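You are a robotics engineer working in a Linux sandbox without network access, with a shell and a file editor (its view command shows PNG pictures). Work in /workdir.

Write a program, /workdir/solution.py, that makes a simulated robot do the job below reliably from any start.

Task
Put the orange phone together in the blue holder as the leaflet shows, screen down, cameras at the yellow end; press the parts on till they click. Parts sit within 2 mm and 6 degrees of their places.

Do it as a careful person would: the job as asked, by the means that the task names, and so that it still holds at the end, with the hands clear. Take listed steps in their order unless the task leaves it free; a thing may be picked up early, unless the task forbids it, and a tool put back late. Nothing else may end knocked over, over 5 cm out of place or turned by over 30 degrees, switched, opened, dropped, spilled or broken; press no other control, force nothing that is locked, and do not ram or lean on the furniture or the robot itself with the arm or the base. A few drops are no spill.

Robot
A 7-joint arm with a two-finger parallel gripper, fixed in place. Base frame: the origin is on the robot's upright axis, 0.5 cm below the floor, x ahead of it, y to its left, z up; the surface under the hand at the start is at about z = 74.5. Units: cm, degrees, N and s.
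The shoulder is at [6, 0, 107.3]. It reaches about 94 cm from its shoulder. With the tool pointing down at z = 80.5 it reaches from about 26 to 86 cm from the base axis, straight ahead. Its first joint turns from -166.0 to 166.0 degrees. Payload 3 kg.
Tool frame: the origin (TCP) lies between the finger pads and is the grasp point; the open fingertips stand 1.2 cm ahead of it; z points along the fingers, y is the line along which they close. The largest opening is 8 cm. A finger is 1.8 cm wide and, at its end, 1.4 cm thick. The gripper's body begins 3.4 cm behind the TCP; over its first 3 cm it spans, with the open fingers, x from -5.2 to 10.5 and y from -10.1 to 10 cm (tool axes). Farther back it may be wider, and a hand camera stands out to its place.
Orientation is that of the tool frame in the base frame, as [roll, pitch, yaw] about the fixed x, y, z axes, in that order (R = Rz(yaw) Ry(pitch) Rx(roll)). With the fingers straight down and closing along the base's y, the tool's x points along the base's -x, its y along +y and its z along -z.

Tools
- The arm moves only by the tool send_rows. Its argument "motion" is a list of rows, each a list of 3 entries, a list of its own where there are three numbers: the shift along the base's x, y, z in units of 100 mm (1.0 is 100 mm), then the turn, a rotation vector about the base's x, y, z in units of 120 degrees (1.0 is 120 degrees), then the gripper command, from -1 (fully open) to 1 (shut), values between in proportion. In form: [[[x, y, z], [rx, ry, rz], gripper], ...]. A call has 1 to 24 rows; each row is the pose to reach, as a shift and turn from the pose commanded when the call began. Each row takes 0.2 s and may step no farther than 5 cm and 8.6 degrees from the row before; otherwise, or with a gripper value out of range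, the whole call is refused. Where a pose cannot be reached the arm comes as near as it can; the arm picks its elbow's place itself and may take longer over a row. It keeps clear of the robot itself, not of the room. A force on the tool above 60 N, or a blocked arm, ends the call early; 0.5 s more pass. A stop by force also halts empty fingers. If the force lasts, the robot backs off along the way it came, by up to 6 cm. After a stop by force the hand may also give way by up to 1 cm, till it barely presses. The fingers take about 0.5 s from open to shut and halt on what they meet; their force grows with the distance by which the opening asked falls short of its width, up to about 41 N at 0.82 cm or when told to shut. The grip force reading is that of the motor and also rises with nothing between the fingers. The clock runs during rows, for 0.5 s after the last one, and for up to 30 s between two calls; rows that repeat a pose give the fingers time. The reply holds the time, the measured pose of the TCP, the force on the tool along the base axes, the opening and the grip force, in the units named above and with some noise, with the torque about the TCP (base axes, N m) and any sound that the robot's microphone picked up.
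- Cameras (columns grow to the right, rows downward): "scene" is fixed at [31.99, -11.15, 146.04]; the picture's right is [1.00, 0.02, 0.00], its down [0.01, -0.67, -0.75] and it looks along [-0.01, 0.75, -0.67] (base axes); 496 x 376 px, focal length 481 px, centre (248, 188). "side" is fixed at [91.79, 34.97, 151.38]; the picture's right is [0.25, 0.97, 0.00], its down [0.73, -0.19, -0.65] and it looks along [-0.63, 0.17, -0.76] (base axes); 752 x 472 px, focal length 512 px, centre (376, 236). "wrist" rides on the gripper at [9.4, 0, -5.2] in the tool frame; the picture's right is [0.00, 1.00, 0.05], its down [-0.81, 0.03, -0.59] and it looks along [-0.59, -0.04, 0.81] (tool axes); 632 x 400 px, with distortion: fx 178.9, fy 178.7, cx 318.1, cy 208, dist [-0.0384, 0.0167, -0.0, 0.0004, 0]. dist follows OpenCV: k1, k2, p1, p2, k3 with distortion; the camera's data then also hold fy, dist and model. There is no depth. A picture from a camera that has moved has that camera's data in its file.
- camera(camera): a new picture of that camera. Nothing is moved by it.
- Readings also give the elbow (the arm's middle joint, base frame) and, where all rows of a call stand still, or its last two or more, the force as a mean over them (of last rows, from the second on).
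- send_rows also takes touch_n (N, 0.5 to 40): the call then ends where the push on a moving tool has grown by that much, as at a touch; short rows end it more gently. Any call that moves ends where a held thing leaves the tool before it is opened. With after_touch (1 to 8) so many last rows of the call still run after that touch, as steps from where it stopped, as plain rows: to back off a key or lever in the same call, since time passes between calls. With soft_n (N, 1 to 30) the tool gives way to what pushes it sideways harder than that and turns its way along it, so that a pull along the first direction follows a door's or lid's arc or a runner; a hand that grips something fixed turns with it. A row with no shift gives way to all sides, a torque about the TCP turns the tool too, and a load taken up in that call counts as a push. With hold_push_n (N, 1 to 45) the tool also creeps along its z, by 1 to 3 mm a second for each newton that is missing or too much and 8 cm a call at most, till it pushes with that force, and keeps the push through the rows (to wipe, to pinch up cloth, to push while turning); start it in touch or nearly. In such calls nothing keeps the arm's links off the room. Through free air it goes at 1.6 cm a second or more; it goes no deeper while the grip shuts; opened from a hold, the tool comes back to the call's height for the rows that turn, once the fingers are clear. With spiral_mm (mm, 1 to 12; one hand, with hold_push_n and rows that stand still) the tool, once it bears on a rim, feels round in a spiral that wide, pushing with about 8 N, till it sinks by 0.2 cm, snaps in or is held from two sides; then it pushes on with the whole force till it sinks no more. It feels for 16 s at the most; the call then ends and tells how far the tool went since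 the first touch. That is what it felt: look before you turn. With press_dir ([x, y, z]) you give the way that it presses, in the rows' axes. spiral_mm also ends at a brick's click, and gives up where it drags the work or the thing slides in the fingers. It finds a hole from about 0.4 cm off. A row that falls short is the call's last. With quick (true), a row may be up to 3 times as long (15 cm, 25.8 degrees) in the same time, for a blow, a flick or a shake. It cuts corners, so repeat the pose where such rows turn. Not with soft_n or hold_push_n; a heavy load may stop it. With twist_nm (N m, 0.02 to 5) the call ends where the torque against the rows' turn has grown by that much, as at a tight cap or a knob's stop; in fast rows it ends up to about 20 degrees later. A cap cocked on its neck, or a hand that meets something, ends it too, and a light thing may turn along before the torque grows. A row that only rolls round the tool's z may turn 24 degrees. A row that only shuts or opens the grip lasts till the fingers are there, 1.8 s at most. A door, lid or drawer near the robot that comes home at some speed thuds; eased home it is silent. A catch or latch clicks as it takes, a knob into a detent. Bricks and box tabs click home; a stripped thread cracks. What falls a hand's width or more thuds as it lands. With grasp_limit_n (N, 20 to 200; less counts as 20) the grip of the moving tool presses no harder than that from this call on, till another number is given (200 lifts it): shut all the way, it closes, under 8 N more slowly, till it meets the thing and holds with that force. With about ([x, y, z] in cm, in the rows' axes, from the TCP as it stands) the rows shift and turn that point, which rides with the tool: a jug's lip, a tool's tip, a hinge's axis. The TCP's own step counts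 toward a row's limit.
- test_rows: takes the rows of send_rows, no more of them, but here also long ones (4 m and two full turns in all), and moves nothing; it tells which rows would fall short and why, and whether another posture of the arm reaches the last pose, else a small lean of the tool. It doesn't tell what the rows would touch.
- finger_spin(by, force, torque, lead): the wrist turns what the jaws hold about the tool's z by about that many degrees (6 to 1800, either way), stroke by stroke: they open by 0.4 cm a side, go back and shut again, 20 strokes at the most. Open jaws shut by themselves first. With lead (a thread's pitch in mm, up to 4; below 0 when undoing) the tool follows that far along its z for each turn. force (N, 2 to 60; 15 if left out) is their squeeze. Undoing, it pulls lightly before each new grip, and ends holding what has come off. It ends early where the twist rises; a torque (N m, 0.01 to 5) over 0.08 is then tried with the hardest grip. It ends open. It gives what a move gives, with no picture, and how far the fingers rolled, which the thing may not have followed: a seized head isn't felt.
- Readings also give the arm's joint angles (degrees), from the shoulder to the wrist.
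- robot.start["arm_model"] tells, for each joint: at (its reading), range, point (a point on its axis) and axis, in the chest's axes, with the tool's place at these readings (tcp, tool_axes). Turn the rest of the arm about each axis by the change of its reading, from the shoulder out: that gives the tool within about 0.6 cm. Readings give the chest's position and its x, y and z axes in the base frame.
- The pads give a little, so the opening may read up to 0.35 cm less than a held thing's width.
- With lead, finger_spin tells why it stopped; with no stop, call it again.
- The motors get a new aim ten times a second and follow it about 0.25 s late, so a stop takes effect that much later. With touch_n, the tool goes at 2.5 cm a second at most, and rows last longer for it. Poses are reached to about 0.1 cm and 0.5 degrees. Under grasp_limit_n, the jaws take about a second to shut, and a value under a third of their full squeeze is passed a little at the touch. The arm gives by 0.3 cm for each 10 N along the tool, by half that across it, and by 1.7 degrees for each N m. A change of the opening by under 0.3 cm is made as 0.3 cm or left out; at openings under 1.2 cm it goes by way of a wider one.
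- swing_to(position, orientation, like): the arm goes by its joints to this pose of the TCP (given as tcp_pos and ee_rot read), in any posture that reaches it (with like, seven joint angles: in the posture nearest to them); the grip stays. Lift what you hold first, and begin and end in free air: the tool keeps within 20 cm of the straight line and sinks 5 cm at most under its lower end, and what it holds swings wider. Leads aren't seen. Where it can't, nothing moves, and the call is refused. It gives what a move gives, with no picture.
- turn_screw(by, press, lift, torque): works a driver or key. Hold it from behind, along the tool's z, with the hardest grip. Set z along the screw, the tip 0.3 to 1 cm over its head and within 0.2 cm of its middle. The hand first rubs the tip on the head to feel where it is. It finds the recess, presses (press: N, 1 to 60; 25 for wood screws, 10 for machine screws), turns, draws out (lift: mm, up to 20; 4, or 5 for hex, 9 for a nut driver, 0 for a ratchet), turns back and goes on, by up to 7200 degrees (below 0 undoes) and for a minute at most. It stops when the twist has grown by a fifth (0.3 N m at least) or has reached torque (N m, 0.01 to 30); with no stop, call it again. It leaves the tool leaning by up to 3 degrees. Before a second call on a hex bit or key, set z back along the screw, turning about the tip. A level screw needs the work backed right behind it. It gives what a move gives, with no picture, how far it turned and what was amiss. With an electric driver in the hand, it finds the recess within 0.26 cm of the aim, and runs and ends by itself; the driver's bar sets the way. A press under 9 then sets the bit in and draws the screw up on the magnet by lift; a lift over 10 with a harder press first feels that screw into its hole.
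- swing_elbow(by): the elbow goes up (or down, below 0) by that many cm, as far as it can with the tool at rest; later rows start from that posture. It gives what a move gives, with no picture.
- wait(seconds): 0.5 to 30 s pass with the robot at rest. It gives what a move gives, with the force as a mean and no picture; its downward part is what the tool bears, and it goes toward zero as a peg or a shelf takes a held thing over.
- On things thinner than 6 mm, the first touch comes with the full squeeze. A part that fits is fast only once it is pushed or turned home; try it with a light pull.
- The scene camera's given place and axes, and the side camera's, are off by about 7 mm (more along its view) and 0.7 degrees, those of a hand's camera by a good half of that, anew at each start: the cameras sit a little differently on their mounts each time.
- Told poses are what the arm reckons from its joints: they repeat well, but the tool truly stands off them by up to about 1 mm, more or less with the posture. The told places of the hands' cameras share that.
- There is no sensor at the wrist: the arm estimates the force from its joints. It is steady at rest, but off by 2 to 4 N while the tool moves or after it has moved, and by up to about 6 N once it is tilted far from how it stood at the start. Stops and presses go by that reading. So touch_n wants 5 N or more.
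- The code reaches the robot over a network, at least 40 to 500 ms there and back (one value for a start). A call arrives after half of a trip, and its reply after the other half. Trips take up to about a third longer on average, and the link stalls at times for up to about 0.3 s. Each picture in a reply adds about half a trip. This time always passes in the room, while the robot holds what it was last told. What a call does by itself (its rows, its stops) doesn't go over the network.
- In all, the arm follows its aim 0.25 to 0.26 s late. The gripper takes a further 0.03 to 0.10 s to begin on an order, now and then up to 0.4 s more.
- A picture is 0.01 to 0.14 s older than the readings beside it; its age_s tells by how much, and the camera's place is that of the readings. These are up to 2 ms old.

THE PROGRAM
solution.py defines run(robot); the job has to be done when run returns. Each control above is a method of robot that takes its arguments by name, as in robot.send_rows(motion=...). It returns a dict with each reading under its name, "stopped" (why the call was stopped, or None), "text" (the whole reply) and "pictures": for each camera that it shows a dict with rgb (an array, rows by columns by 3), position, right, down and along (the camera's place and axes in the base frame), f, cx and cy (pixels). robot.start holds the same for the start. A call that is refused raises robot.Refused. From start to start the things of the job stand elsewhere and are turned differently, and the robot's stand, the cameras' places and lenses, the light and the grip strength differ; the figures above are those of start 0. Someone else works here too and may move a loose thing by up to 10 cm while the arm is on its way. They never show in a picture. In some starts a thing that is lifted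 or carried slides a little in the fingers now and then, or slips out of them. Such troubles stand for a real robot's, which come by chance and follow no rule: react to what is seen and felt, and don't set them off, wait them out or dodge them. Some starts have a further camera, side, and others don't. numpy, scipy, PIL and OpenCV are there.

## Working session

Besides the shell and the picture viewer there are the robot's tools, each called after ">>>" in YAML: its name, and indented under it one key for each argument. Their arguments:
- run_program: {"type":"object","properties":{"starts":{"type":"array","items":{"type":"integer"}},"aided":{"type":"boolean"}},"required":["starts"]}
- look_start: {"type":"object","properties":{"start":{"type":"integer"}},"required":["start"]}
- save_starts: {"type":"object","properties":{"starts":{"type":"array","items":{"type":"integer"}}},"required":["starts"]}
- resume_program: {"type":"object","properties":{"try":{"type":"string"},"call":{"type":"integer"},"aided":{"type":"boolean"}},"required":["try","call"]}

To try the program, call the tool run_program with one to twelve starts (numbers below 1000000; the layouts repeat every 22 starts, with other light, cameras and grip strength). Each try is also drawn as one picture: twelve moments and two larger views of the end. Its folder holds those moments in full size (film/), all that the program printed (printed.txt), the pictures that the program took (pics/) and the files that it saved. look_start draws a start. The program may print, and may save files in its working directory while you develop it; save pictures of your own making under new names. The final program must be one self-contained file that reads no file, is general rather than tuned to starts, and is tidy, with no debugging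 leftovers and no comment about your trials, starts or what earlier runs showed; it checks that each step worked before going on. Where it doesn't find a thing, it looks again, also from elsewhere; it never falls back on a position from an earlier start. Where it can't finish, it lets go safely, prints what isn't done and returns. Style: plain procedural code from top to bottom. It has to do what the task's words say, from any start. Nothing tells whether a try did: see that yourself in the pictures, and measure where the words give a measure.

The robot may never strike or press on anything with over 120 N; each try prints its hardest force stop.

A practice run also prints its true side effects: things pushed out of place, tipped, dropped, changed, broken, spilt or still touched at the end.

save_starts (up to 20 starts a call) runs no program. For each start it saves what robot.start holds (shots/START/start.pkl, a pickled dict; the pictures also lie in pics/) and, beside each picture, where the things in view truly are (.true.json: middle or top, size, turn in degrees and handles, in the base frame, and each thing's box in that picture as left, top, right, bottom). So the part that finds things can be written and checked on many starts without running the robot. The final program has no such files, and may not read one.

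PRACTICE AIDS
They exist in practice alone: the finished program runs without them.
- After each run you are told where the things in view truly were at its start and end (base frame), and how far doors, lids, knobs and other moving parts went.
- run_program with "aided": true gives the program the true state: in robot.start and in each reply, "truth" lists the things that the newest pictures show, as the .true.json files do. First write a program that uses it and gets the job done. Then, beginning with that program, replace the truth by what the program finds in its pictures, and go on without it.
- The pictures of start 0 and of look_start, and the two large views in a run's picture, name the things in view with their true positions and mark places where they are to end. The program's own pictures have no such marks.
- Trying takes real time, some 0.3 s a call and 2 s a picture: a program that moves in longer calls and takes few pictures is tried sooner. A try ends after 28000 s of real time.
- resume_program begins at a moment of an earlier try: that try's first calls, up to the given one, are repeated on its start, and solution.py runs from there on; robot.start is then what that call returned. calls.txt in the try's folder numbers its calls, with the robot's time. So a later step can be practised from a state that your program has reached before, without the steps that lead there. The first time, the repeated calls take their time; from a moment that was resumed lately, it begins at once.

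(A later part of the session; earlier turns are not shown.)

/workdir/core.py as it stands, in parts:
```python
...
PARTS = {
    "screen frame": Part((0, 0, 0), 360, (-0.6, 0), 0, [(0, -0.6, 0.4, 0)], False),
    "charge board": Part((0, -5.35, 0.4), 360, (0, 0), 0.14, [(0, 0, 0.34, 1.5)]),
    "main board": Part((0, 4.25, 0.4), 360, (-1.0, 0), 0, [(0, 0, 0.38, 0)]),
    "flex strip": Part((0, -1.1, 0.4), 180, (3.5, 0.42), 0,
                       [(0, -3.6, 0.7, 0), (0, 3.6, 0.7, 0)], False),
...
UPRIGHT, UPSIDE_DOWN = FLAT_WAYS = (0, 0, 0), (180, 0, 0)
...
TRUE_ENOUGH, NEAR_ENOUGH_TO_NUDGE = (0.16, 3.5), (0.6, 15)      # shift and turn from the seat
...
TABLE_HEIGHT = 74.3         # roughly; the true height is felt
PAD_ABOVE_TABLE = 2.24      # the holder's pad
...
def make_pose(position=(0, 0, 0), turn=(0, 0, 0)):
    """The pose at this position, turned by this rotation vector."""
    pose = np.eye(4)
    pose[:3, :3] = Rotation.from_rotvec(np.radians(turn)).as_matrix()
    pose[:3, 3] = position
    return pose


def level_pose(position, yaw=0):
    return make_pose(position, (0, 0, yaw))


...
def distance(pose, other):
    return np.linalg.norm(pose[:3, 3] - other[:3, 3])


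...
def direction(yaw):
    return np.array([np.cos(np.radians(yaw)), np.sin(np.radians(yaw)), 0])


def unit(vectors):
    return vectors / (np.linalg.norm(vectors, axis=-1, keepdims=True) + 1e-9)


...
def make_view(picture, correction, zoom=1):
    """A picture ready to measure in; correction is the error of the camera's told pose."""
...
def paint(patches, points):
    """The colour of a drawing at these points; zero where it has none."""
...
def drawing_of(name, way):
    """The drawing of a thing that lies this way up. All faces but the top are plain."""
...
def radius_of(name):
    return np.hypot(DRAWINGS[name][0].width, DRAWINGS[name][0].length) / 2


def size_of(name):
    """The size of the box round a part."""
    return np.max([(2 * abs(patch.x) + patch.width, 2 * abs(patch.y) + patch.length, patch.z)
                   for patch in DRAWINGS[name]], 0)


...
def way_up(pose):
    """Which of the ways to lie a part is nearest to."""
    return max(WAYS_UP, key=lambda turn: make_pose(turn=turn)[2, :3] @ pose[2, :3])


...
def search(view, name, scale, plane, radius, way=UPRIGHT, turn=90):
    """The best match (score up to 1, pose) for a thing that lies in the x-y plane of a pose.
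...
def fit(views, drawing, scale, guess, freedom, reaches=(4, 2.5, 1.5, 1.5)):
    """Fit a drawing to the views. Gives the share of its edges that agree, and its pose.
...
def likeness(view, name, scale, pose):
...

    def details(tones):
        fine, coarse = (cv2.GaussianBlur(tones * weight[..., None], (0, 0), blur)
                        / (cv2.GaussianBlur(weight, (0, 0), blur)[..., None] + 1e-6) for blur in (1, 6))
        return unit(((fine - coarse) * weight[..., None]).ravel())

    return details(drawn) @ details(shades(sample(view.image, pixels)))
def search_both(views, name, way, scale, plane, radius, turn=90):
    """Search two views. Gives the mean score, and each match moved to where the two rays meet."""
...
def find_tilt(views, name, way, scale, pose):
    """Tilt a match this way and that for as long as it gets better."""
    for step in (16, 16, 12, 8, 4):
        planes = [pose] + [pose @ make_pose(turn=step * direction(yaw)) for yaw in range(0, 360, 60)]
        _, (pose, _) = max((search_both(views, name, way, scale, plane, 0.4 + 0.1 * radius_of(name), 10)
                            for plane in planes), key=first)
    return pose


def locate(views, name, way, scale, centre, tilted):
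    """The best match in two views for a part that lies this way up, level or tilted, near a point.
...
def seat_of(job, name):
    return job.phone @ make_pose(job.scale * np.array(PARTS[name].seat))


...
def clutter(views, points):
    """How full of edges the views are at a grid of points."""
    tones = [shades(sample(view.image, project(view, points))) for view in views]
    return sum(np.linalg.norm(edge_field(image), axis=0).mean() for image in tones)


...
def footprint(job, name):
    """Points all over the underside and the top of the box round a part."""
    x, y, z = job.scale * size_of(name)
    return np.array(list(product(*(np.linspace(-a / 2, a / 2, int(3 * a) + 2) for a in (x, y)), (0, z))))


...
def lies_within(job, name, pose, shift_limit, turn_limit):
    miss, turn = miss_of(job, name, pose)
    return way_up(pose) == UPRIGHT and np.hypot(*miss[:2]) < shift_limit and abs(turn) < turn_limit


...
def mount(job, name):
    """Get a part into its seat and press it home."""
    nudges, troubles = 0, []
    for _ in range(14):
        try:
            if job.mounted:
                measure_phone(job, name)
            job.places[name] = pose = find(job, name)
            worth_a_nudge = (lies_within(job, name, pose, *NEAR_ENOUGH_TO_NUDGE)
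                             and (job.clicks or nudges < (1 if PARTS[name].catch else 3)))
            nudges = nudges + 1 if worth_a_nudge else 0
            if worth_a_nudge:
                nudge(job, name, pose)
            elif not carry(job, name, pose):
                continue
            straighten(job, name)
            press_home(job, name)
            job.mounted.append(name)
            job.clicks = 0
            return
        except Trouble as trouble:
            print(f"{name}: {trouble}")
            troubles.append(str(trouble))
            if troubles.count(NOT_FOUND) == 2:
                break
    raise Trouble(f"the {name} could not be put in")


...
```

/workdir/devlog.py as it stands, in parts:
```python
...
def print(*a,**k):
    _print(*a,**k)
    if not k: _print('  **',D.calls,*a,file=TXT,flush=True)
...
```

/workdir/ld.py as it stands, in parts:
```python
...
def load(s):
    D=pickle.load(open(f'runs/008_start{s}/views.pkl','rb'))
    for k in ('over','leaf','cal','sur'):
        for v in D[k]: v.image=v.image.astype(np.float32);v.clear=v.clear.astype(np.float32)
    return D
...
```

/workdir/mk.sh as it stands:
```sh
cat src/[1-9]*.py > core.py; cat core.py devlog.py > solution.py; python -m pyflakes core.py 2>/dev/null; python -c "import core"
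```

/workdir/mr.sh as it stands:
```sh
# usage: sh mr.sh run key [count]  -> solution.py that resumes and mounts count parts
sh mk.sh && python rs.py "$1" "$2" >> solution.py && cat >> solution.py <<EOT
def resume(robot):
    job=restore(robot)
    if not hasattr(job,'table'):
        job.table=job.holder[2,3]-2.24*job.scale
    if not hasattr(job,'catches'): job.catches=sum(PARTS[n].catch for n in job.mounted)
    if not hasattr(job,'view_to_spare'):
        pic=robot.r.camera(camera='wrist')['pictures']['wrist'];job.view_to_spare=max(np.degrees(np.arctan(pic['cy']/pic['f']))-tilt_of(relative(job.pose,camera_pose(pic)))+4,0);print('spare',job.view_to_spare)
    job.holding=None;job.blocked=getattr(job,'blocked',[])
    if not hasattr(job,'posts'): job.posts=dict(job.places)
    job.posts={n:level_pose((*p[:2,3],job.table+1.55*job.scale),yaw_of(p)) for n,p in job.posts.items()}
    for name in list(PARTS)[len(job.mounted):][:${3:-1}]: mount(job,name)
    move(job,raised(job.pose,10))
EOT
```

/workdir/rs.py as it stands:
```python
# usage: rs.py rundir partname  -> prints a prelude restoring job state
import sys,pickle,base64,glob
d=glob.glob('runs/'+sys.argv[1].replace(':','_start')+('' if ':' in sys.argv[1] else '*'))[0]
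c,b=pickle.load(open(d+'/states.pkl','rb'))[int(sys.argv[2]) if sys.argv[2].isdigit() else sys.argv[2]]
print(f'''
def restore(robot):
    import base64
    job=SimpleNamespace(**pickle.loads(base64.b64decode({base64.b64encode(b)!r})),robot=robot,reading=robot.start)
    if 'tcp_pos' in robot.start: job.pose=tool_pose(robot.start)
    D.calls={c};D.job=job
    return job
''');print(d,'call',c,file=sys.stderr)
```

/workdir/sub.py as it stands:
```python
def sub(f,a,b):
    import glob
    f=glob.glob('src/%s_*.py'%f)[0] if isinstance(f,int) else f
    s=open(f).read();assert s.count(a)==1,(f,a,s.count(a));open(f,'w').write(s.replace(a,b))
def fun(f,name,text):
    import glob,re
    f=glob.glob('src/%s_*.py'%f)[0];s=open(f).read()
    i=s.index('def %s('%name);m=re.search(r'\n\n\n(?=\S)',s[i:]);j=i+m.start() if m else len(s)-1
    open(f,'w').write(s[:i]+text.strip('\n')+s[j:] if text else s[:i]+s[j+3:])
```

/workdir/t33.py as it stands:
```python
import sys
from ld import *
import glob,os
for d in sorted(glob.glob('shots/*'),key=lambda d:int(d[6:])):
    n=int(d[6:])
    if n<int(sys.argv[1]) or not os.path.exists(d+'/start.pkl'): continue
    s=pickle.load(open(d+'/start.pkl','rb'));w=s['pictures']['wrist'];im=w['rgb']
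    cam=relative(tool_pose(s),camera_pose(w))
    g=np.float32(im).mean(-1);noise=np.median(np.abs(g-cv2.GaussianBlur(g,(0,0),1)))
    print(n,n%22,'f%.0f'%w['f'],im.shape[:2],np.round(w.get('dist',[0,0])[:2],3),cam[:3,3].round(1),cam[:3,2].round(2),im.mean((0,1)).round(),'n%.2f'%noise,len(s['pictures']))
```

>>> resume_program:
  try: "051_start1035"
  call: 578
  aided: true

```text
start 1035: the program ran to its end; ended at 1260 s after 242 calls; force stops 0; side effects: none; picture: runs/052_start1035/film.png
truly, at the start (base frame, cm): screen frame middle [64.8, 5.9, 75.2], turned -82.0 degrees; orange flex strip middle [51.4, 39.6, 75.1], turned 99.0 degrees; green main board middle [47.6, 32.5, 75.0], turned -108.0 degrees; blue charge board middle [57.1, 34.7, 75.1], turned 101.0 degrees; black earpiece middle [44.8, 43.7, 75.0], turned 99.0 degrees; silver memory module middle [43.9, 48.9, 75.0], turned 99.0 degrees; copper heat spreader middle [43.1, 53.9, 74.9], turned -81.0 degrees; large black camera middle [54.8, 56.2, 75.1], turned 111.0 degrees; small gold camera middle [49.7, 49.9, 75.1], turned 99.0 degrees; round vibration motor middle [48.8, 55.1, 75.0], turned 99.0 degrees; white loudspeaker middle [56.4, 45.6, 75.0], turned 99.0 degrees; yellow-edged battery middle [62.0, -6.1, 75.1], turned 98.0 degrees; charging coil middle [71.3, -5.4, 75.0], turned -71.0 degrees; orange back shell middle [67.3, -15.5, 75.2], turned -79.0 degrees; lens cover middle [55.5, 51.4, 75.0], turned 116.0 degrees; round fingerprint reader middle [50.7, 44.7, 75.0], turned -75.0 degrees
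truly, at the end (base frame, cm): screen frame middle [65.3, 21.8, 75.8], turned -89.0 degrees; orange flex strip middle [64.2, 21.8, 76.2], turned 91.0 degrees; green main board middle [69.6, 21.9, 76.0], turned -89.0 degrees; blue charge board middle [59.9, 21.7, 76.1], turned -89.0 degrees; black earpiece middle [70.9, 20.2, 76.3], turned 91.0 degrees; silver memory module middle [69.1, 20.4, 76.3], turned 91.0 degrees; copper heat spreader middle [69.1, 23.0, 76.2], turned -89.0 degrees; large black camera middle [70.8, 23.6, 76.4], turned 91.0 degrees; small gold camera middle [70.8, 22.0, 76.4], turned 91.0 degrees; round vibration motor middle [59.6, 23.2, 76.3], turned 35.0 degrees; white loudspeaker middle [59.7, 20.1, 76.3], turned 91.0 degrees; yellow-edged battery middle [64.2, 21.8, 76.2], turned -89.0 degrees; charging coil middle [71.3, -5.4, 75.0], turned -71.0 degrees; orange back shell middle [67.3, -15.5, 75.2], turned -79.0 degrees; lens cover middle [55.5, 51.4, 75.0], turned 116.0 degrees; round fingerprint reader middle [50.7, 44.7, 75.0], turned -75.0 degrees
spare 17.645783912860274
['screen frame', 'charge board', 'main board', 'flex strip', 'earpiece', 'memory module', 'heat spreader', 'large camera', 'small camera', 'loudspeaker', 'vibration motor']
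a F[65.3, 21.8, 75.8] [75.4, 76.3] 0 | flex  1.8 1.1 z-0.1 8.9 3/1 | batte 278.4 -26.8 z-11.1 -5.1 -173/0 -1.8 9
flex strip: it lies beside its seat
flex strip: it lies beside its seat
flex strip: it lies beside its seat
b F[65.3, 21.8, 75.8] [75.4, 76.3] 0 | flex  -0.2 0.2 z-0.1 7.9 0/0 | batte -0.2 0.2 z-0.1 5.9 0/0 -0.1 10
```

```bash
cd /workdir && cut -c1-230 runs/052_start1035/log.txt
```

```text
  ** 578 spare 17.645783912860274
  ** 578 ['screen frame', 'charge board', 'main board', 'flex strip', 'earpiece', 'memory module', 'heat spreader', 'large camera', 'small camera', 'loudspeaker', 'vibration motor']
  ** 579 a F[65.3, 21.8, 75.8] [75.4, 76.3] 0 | flex  1.8 1.1 z-0.1 8.9 3/1 | batte 278.4 -26.8 z-11.1 -5.1 -173/0 -1.8 9
  loc 0  U1.15/0.82 D0.74/0.64 y0.32/0.15 (64.29 21.62 75.88) -86.6 tilt 0 miss 1.4 0.4 -0.1 2.4  T[64.3, 21.6] 94/1 z[75.8, 76.7]
== flex strip call 583 t 922.6
  phone 1 -0.3 0.3 0.10 share 0.61
  loc 2  U1.15/0.82 D0.43/0.33 y0.37/0.29 (64.28 21.63 75.85) -86.6 tilt 0 miss 1.6 0.0 -0.4 2.3  T[64.3, 21.6] 94/1 z[75.8, 76.7]
  nudge 599  -1/-0:15.5 -0/1:5.3 -1/-0:5.2 -1/-0:4.9 1/0:5.2 1/1:4.9 7/-2:0.8 0/0:13.2
  touch 601 1.2 lean 0
  push 606  9/1:0.7 19/2:0.4 25/-1:0.3 29/1:0.3 2/1:0.9
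  touch 610 0.2 lean 0
  push 616  9/-1:-0.0 18/-0:-0.1 22/-0:-0.2 25/0:-0.2 29/-0:-0.3 0/1:0.2
  loc 3  U1.14/0.83 D0.40/0.30 y0.44/0.22 (64.31 21.66 75.88) -87.2 tilt 0 miss 1.3 0.3 -0.1 1.7  T[64.3, 21.7] 93/2 z[75.8, 76.7]
  ** 621 flex strip: it lies beside its seat
  phone 4 0.0 0.0 -0.19 share 0.55
  loc 5  U1.10/0.82 D0.80/0.70 y0.41/0.28 (64.34 21.66 75.83) -87.1 tilt 0 miss 1.3 0.6 -0.7 2.0  T[64.3, 21.7] 93/2 z[75.8, 76.7]
  nudge 635  -1/1:16.5 1/-0:4.9 1/2:5.2 1/2:5.2 6/0:0.7 -0/1:12.9
  touch 637 0.8 lean 0
  push 643  10/2:0.3 20/0:0.3 24/-0:0.4 28/0:0.4 32/-1:0.3 3/1:1.0
  touch 647 0.3 lean 0
  push 653  8/0:0.1 16/1:-0.1 23/1:-0.1 27/-1:-0.2 28/-0:-0.2 0/0:0.2
  loc 6  U1.15/0.83 D0.40/0.31 y0.28/0.15 (64.31 21.71 75.86) -87.3 tilt 0 miss 0.8 0.3 -0.4 1.8  T[64.3, 21.7] 93/2 z[75.8, 76.7]
  ** 658 flex strip: it lies beside its seat
  phone 7 -0.1 -0.0 -0.03 share 0.58
  loc 8  U1.12/0.83 D0.41/0.32 y0.44/0.22 (64.29 21.70 75.85) -87.3 tilt 0 miss 1.1 0.1 -0.4 1.8  T[64.3, 21.7] 93/2 z[75.8, 76.7]
  nudge 673  0/1:15.4 1/1:5.1 0/-1:5.4 0/-1:5.2 1/1:4.9 7/-1:0.7 -1/-1:12.8
  touch 676 1.0 lean 0
  push 682  10/3:0.7 20/2:0.6 24/0:0.5 28/1:0.5 32/-1:0.5 2/2:1.2
  touch 686 0.3 lean 0
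  push 692  9/-1:0.1 16/2:-0.0 25/-3:-0.1 28/-1:-0.2 30/-0:-0.2 1/-0:0.2
  loc 9  U1.14/0.83 D0.44/0.35 y0.32/0.18 (64.32 21.71 75.84) -87.3 tilt 0 miss 1.0 0.4 -0.5 1.8  T[64.3, 21.7] 93/2 z[75.8, 76.7]
  ** 697 flex strip: it lies beside its seat
  phone 10 0.0 0.0 -0.01 share 0.56
  loc 11  U1.14/0.85 D0.41/0.31 y0.44/0.23 (64.31 21.70 75.87) -87.2 tilt 0 miss 1.0 0.2 -0.2 1.9  T[64.3, 21.7] 93/2 z[75.8, 76.7]
  take 715 off 0.2 0.2 0.9 open 1.14/1.12 lean 4 wrist -17
  hand 12  | 0.85 y0.3 r0.3 | 0.66 y-0.1 r0.3 (64.14 21.82 76.97) -89.4  T[64.2, 21.8] 90/6 z[76.1, 77.7]
  letgo 720 -0.2 -0.0 0.1 [-0.5, -0.9, 4.2]
   gf [(1.16, 16.4), (1.25, 0.4), (1.65, 0.0), (1.65, 0.0)]
  touch 727 0.7 lean 0
  push 733  10/-0:0.4 20/-1:0.3 25/-1:0.1 28/1:0.1 30/-0:0.1 2/-1:0.5
  touch 737 -0.0 lean 0
  push 742  9/1:-0.1 17/3:-0.2 24/-1:-0.4 28/-1:-0.4 0/1:-0.1
  loc 13  U1.10/0.84 D0.75/0.66 y0.41/0.25 (64.29 21.75 75.78) -89.3 tilt 0 miss 0.5 0.0 -1.1 -0.2  T[64.2, 21.8] 91/0 z[75.8, 76.6]
== battery call 747 t 1146.0
  phone 14 0.3 0.1 -0.02 share 0.61
  loc 15  U1.47/0.73 D0.42/0.40 U~1.46/0.73 D~0.47/0.45 (61.86 -6.09 74.68) 98.1 tilt 0   T[62.0, -6.1] 98/0 z[74.8, 75.4]
  take 765 off 0.2 0.3 -0.3 open 5.20/5.23 lean 0 wrist 194
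  hand 16  | 0.69 y1.3 r0.4 | 0.71 y1.7 r0.5 (64.28 21.82 77.43) -89.2  T[64.1, 21.8] -89/0 z[77.6, 78.2]
  letgo 777 0.1 0.2 -1.2 [2.5, 0.5, -0.2]
   gf [(5.22, 17.1), (5.63, 17.9), (6.33, 0.2), (6.33, 0.0)]
  phone 17 0.2 -0.5 0.31 share 0.52
  seat battery: 1.56/0.82 0.3 0.4 -0.4 -0.2 T -0.2 0.2 0.0 0
  touch 788 0.2 lean 0
  push 796  10/0:-0.1 19/1:-0.4 29/-0:-0.4 39/-1:-0.5 44/-0:-0.5 48/1:-0.5 52/-1:-0.5 2/1:0.3
  touch 800 -0.2 lean 0
  push 808  10/0:-0.4 18/-1:-0.5 27/-1:-0.6 35/1:-0.7 42/0:-0.8 46/-1:-0.8 49/-1:-0.8 0/-0:-0.1
  touch 812 0.7 lean 0
    ! 814 ['heard: snap'] (64.28 21.73 77.70) -178.4
  push 816  9/1:0.3 16/-0:-0.6 24/1:-0.4 -0/2:0.4
  ** 818 b F[65.3, 21.8, 75.8] [75.4, 76.3] 0 | flex  -0.2 0.2 z-0.1 7.9 0/0 | batte -0.2 0.2 z-0.1 5.9 0/0 -0.1 10
cpu 23.324756263
```

```bash
cd /workdir && python - <<'E'
from sub import *
sub(7,'''    nudges, troubles = 0, []
''','''    nudged, troubles = False, []
''')
sub(7,'''            worth_a_nudge = (lies_within(job, name, pose, *NEAR_ENOUGH_TO_NUDGE)
                             and (job.clicks or nudges < (1 if PARTS[name].catch else 3)))
            nudges = nudges + 1 if worth_a_nudge else 0
            if worth_a_nudge:
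''','''            nudged = (lies_within(job, name, pose, *NEAR_ENOUGH_TO_NUDGE)
                      and (job.clicks or not nudged))
            if nudged:
''')
E
sh mr.sh 051:1021 "back shell" 3
```

```text
runs/051_start1021 call 740
```

>>> resume_program:
  try: "051_start1021"
  call: 740
  aided: true

```text
start 1021: the program ran to its end; ended at 1258 s after 147 calls; force stops 0; side effects: none; picture: runs/053_start1021/film.png
truly, at the start (base frame, cm): screen frame middle [15.0, 69.7, 75.6], turned 138.0 degrees; orange flex strip middle [43.8, 57.9, 75.4], turned -40.0 degrees; green main board middle [42.1, 65.3, 75.2], turned 144.0 degrees; blue charge board middle [36.6, 59.1, 75.3], turned 144.0 degrees; black earpiece middle [51.3, 58.7, 75.3], turned -40.0 degrees; silver memory module middle [44.5, 50.6, 75.2], turned 131.0 degrees; copper heat spreader middle [59.6, 51.8, 75.2], turned -40.0 degrees; large black camera middle [47.8, 54.6, 75.4], turned -40.0 degrees; small gold camera middle [52.0, 51.1, 75.4], turned -40.0 degrees; round vibration motor middle [56.1, 47.3, 75.3], turned -11.0 degrees; white loudspeaker middle [55.4, 54.8, 75.3], turned 145.0 degrees; yellow-edged battery middle [9.7, 78.3, 75.5], turned -33.0 degrees; charging coil middle [3.7, 70.7, 75.4], turned 146.0 degrees; orange back shell middle [-1.8, 82.1, 75.5], turned -24.0 degrees; lens cover middle [48.7, 46.7, 75.3], turned 122.0 degrees; round fingerprint reader middle [52.6, 43.2, 75.2], turned 146.0 degrees
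truly, at the end (base frame, cm): screen frame middle [30.6, 70.6, 76.2], turned -38.0 degrees; orange flex strip middle [29.8, 69.7, 76.6], turned -38.0 degrees; green main board middle [33.4, 74.2, 76.4], turned -38.0 degrees; blue charge board middle [27.0, 66.1, 76.5], turned -38.0 degrees; black earpiece middle [35.6, 74.1, 76.7], turned -38.0 degrees; silver memory module middle [34.2, 72.8, 76.7], turned 142.0 degrees; copper heat spreader middle [32.1, 74.5, 76.7], turned -38.0 degrees; large black camera middle [32.7, 76.3, 76.8], turned -37.0 degrees; small gold camera middle [34.0, 75.3, 76.8], turned -38.0 degrees; round vibration motor middle [25.6, 66.9, 76.7], turned -7.0 degrees; white loudspeaker middle [28.2, 64.9, 76.8], turned 142.0 degrees; yellow-edged battery middle [29.8, 69.7, 76.6], turned -38.0 degrees; charging coil middle [29.8, 69.7, 76.8], turned 142.0 degrees; orange back shell middle [30.6, 70.6, 76.7], turned -38.0 degrees; lens cover middle [33.4, 75.8, 77.4], turned 143.0 degrees; round fingerprint reader middle [32.2, 72.7, 77.4], turned 157.0 degrees
spare 1.5742050011170292
```

```bash
cd /workdir && sh mk.sh && awk 'length>100{print FILENAME":"FNR": "length": "$0}' src/*.py; python t33.py 1000 | head -50
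```

```text
src/4_vision.py:54: 102:     """Mark the pixels that a box covers as not to be used; in pieces, as the lens bends its edges."""
src/4_vision.py:125: 101:     blocks = [patch for patch in rest if patch.wall and not paint([body], np.array(patch[:2])).any()]
src/4_vision.py:395: 104:                         / (cv2.GaussianBlur(weight, (0, 0), blur)[..., None] + 1e-6) for blur in (1, 6))
src/4_vision.py:416: 101:         planes = [pose] + [pose @ make_pose(turn=step * direction(yaw)) for yaw in range(0, 360, 60)]
src/4_vision.py:417: 104:         _, (pose, _) = max((search_both(views, name, way, scale, plane, 0.4 + 0.1 * radius_of(name), 10)
src/4_vision.py:439: 110:         share, pose = fit(views, drawing_of(name, way), scale, guess @ change, (0.3, 0.3, 0.3, tilt, tilt, 6))
src/7_work.py:142: 104:     """The holder with the phone in it, and the posts on their plates: a pose and a drawing for each."""
src/7_work.py:208: 101:     return middle + min(shifts, key=lambda by: clutter(views, area + by) + np.linalg.norm(by) / 1000)
src/7_work.py:224: 104:         width, length = size[:2] if circular else np.abs([direction(turn), direction(turn + 90)]) @ size
src/7_work.py:264: 104:             cost += 6 * abs(np.sign(along) + (way_up(pose) != UPRIGHT)) + 10 * (plan.width - plan.least)
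src/7_work.py:280: 105:     return np.array(list(product(*(np.linspace(-a / 2, a / 2, int(3 * a) + 2) for a in (x, y)), (0, z))))
src/7_work.py:542: 103:         _, confidence, pose = locate(views, name, UPRIGHT, job.scale, seat_of(job, name)[:3, 3], False)
1000 10 f200 (400, 632) [-0.084  0.027] [ 9.1  0.2 -4.8] [-0.49  0.04  0.87] [ 91. 118. 106.] n0.64 3
1001 11 f147 (400, 632) [-0.045  0.007] [ 8.7  0.  -4.8] [-0.54  0.02  0.84] [81. 99. 99.] n0.51 3
1002 12 f180 (400, 632) [-0.072  0.019] [ 8.7 -0.6 -4.9] [-0.56  0.03  0.83] [73. 91. 85.] n0.47 3
1003 13 f270 (400, 632) [-0.04  -0.008] [ 9.2 -0.2 -5.2] [-0.57  0.04  0.82] [102. 134. 135.] n1.24 3
1004 14 f210 (400, 632) [-0.099  0.037] [ 9.7 -0.5 -5.2] [-0.57  0.07  0.82] [71. 82. 77.] n0.42 3
1005 15 f149 (400, 632) [-0.054  0.009] [ 8.8  0.2 -4.9] [-0.55  0.    0.84] [73. 91. 96.] n0.86 3
1006 16 f205 (400, 632) [-0.109  0.034] [ 9.5 -0.5 -5.2] [-0.6   0.06  0.8 ] [ 91. 108. 102.] n0.60 3
1007 17 f177 (400, 632) [-0.084  0.008] [ 8.8  0.2 -4.6] [-0.63 -0.01  0.78] [ 89. 100.  94.] n0.54 3
1008 18 f225 (400, 632) [-0.037  0.034] [ 8.8  0.3 -5.1] [-0.49 -0.04  0.87] [101. 107. 110.] n0.54 3
1009 19 f165 (400, 632) [-0.054  0.013] [ 9.3  0.4 -4.9] [-0.59  0.01  0.8 ] [77. 97. 96.] n0.95 3
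1010 20 f298 (400, 632) [-0.05  -0.012] [ 9.3  0.2 -4.7] [-0.62  0.    0.78] [75. 92. 92.] n0.63 3
1011 21 f179 (400, 632) [-0.08   0.018] [ 8.5 -0.2 -4.6] [-0.6  -0.04  0.8 ] [ 92. 103.  88.] n0.56 3
1012 0 f220 (400, 632) [-0.102  0.041] [ 8.8  0.6 -5.2] [-0.56 -0.02  0.82] [63. 80. 74.] n0.52 3
1013 1 f176 (400, 632) [-0.066  0.015] [ 9.3 -0.5 -5. ] [-0.63 -0.05  0.78] [ 86. 132. 130.] n0.49 3
1014 2 f135 (400, 632) [-0.037  0.006] [ 9.5  0.1 -5.1] [-0.63 -0.01  0.78] [ 90. 104. 104.] n0.47 3
1015 3 f167 (400, 632) [-0.098  0.009] [ 9.1 -0.1 -4.7] [-0.63  0.07  0.77] [105. 117.  99.] n0.63 3
1016 4 f134 (400, 632) [-0.045  0.006] [ 9.   0.2 -4.7] [-0.59  0.05  0.81] [83. 94. 94.] n0.58 3
1017 5 f210 (400, 632) [-0.086  0.036] [ 8.7 -0.1 -5.1] [-0.54  0.06  0.84] [ 80. 127. 128.] n0.65 3
1018 6 f169 (400, 632) [-0.096  0.013] [ 9.2 -0.1 -4.7] [-0.62 -0.07  0.78] [76. 89. 89.] n0.85 3
1019 7 f192 (400, 632) [-0.051  0.022] [ 9.3 -0.  -4.9] [-0.62  0.07  0.78] [76. 97. 97.] n0.88 3
1020 8 f169 (400, 632) [-0.077  0.016] [ 9.3 -0.3 -5.1] [-0.52  0.06  0.85] [88. 99. 91.] n0.68 3
1021 9 f294 (400, 632) [-0.094  0.003] [ 8.9 -0.4 -5.1] [-0.6  -0.03  0.8 ] [74. 88. 76.] n1.00 3
1022 10 f189 (400, 632) [-0.104  0.026] [ 9.1  0.6 -5.3] [-0.6  -0.03  0.8 ] [83. 90. 96.] n1.07 3
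1023 11 f217 (400, 632) [-0.075  0.036] [ 9.4  0.  -5.1] [-0.56 -0.03  0.83] [ 82. 122. 115.] n0.93 3
1024 12 f178 (400, 632) [-0.09   0.018] [ 9.2 -0.5 -5. ] [-0.57 -0.02  0.82] [79. 87. 82.] n0.53 3
1025 13 f222 (400, 632) [-0.054  0.001] [ 9.6  0.1 -5.2] [-0.51 -0.02  0.86] [ 85. 118. 116.] n0.97 3
1026 14 f217 (400, 632) [-0.081  0.039] [ 9.3  0.3 -4.8] [-0.55  0.01  0.84] [73. 85. 83.] n1.16 3
1027 15 f164 (400, 632) [-0.07   0.014] [ 8.3  0.1 -4.6] [-0.53  0.04  0.85] [80. 90. 84.] n0.53 3
1028 16 f167 (400, 632) [-0.046  0.014] [ 9.4  0.5 -4.9] [-0.63 -0.    0.78] [88. 97. 86.] n0.80 3
1029 17 f196 (400, 632) [-0.04  0.  ] [ 9.2  0.2 -5. ] [-0.51 -0.03  0.86] [81. 97. 86.] n0.57 3
1030 18 f192 (400, 632) [-0.066  0.025] [ 8.4  0.3 -4.6] [-0.62  0.06  0.78] [105. 109. 104.] n1.10 3
1031 19 f164 (400, 632) [-0.044  0.012] [ 9.2 -0.1 -5.2] [-0.59 -0.01  0.81] [100. 102.  96.] n0.59 3
1032 20 f200 (400, 632) [-0.113  0.028] [ 8.5  0.6 -4.8] [-0.49  0.04  0.87] [ 91. 109.  91.] n1.08 3
1033 21 f206 (400, 632) [-0.106  0.036] [ 9.2 -0.4 -5.2] [-0.55 -0.01  0.84] [82. 97. 93.] n1.07 3
1034 0 f182 (400, 632) [-0.087  0.02 ] [ 9.1 -0.4 -5. ] [-0.49 -0.06  0.87] [ 96. 115.  98.] n1.51 3
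1035 1 f154 (400, 632) [-0.06   0.011] [ 9.3  0.4 -4.9] [-0.61 -0.04  0.79] [119. 125. 121.] n0.97 3
1036 2 f222 (400, 632) [-0.106  0.04 ] [ 9.1 -0.5 -4.7] [-0.58 -0.06  0.81] [90. 98. 90.] n0.63 3
1037 3 f156 (400, 632) [-0.036  0.004] [ 8.7 -0.1 -4.8] [-0.57  0.05  0.82] [82. 97. 80.] n1.35 3
1038 4 f174 (400, 632) [-0.092  0.01 ] [ 8.9  0.4 -5.2] [-0.58 -0.    0.81] [ 95. 112. 114.] n0.53 3
1039 5 f138 (400, 632) [-0.048  0.007] [ 8.8  0.  -4.6] [-0.58  0.01  0.81] [115. 119. 100.] n1.01 3
```

```bash
cd /workdir && python - <<'E'
from sub import *
sub(4,'''"""Mark the pixels that a box covers as not to be used; in pieces, as the lens bends its edges."""''','''"""Mark the pixels that a box covers as not to be used; in pieces, as the lens bends edges."""''')
sub(4,'''    blocks = [patch for patch in rest if patch.wall and not paint([body], np.array(patch[:2])).any()]
''','''    blocks = [patch for patch in rest
              if patch.wall and not paint([body], np.array([patch.x, patch.y])).any()]
''')
sub(4,'''    def details(tones):
        fine, coarse = (cv2.GaussianBlur(tones * weight[..., None], (0, 0), blur)
                        / (cv2.GaussianBlur(weight, (0, 0), blur)[..., None] + 1e-6) for blur in (1, 6))
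        return unit(((fine - coarse) * weight[..., None]).ravel())
''','''    def blurred(tones, blur):
        return (cv2.GaussianBlur(tones * weight[..., None], (0, 0), blur)
                / (cv2.GaussianBlur(weight, (0, 0), blur)[..., None] + 1e-6))

    def details(tones):
        return unit(((blurred(tones, 1) - blurred(tones, 6)) * weight[..., None]).ravel())
''')
sub(4,'''    for step in (16, 16, 12, 8, 4):
        planes = [pose] + [pose @ make_pose(turn=step * direction(yaw)) for yaw in range(0, 360, 60)]
        _, (pose, _) = max((search_both(views, name, way, scale, plane, 0.4 + 0.1 * radius_of(name), 10)
                            for plane in planes), key=first)
''','''    radius = 0.4 + 0.1 * radius_of(name)
    for step in (16, 16, 12, 8, 4):
        tilted = [pose @ make_pose(turn=step * direction(yaw)) for yaw in range(0, 360, 60)]
        _, (pose, _) = max((search_both(views, name, way, scale, plane, radius, 10)
                            for plane in (pose, *tilted)), key=first)
''')
sub(4,'''        share, pose = fit(views, drawing_of(name, way), scale, guess @ change, (0.3, 0.3, 0.3, tilt, tilt, 6))
''','''        share, pose = fit(views, drawing_of(name, way), scale, guess @ change,
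                          (0.3, 0.3, 0.3, tilt, tilt, 6))
''')
sub(7,'''"""The holder with the phone in it, and the posts on their plates: a pose and a drawing for each."""''','''"""The holder, the phone in it and the posts on their plates: a pose and a drawing for each."""''')
sub(7,'''    return middle + min(shifts, key=lambda by: clutter(views, area + by) + np.linalg.norm(by) / 1000)
''','''    costs = [clutter(views, area + by) + np.linalg.norm(by) / 1000 for by in shifts]
    return middle + shifts[np.argmin(costs)]
''')
sub(7,'''        width, length = size[:2] if circular else np.abs([direction(turn), direction(turn + 90)]) @ size
''','''        width, length, _ = np.abs(level_pose((0, 0, 0), 0 if circular else turn)[:3, :3]) @ size
''')
sub(7,'''            cost += 6 * abs(np.sign(along) + (way_up(pose) != UPRIGHT)) + 10 * (plan.width - plan.least)
''','''            cost += 6 * abs(np.sign(along) + (way_up(pose) != UPRIGHT))
            cost += 10 * (plan.width - plan.least)
''')
sub(7,'''    x, y, z = job.scale * size_of(name)
    return np.array(list(product(*(np.linspace(-a / 2, a / 2, int(3 * a) + 2) for a in (x, y)), (0, z))))
''','''    *sides, height = job.scale * size_of(name)
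    steps = [np.linspace(-side / 2, side / 2, int(3 * side) + 2) for side in sides]
    return np.array(list(product(*steps, (0, height))))
''')
sub(7,'''        _, confidence, pose = locate(views, name, UPRIGHT, job.scale, seat_of(job, name)[:3, 3], False)
''','''        seat = seat_of(job, name)[:3, 3]
        _, confidence, pose = locate(views, name, UPRIGHT, job.scale, seat, False)
''')
E
sh mk.sh; awk 'length>100{print FILENAME":"FNR": "length": "$0}' src/*.py
cat > t41.py <<'E'
import pickle,glob,json,sys
from core import *
n=0
for f in sorted(glob.glob('shots/*/start.pkl')):
    s=pickle.load(open(f,'rb'))
    sh=np.add(s["chest position"], s["arm_model"]["point"][0])
    middle = sh + (40, 35, TABLE_HEIGHT + PAD_ABOVE_TABLE - sh[2])
    r={k:search(make_view(p,np.eye(4)),'holder',1,level_pose(middle),50) for k,p in s['pictures'].items()}
    best=max(r.values(),key=first)
    b2=max([v for k,v in r.items() if k!='side'],key=first)
    if len(r)<3 or distance(best[1],b2[1])>4 or b2[0]<0.5: print(f,{k:(round(float(v[0]),2),v[1][:2,3].round()) for k,v in r.items()})
    n+=1
print(n)
E
time python t41.py
```

```text
shots/20/start.pkl {'scene': (0.58, array([26., 70.])), 'wrist': (0.47, array([89., 61.])), 'side': (0.58, array([28., 66.]))}
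64
real	4m58.572s
user	4m46.270s
sys	0m9.034s
```

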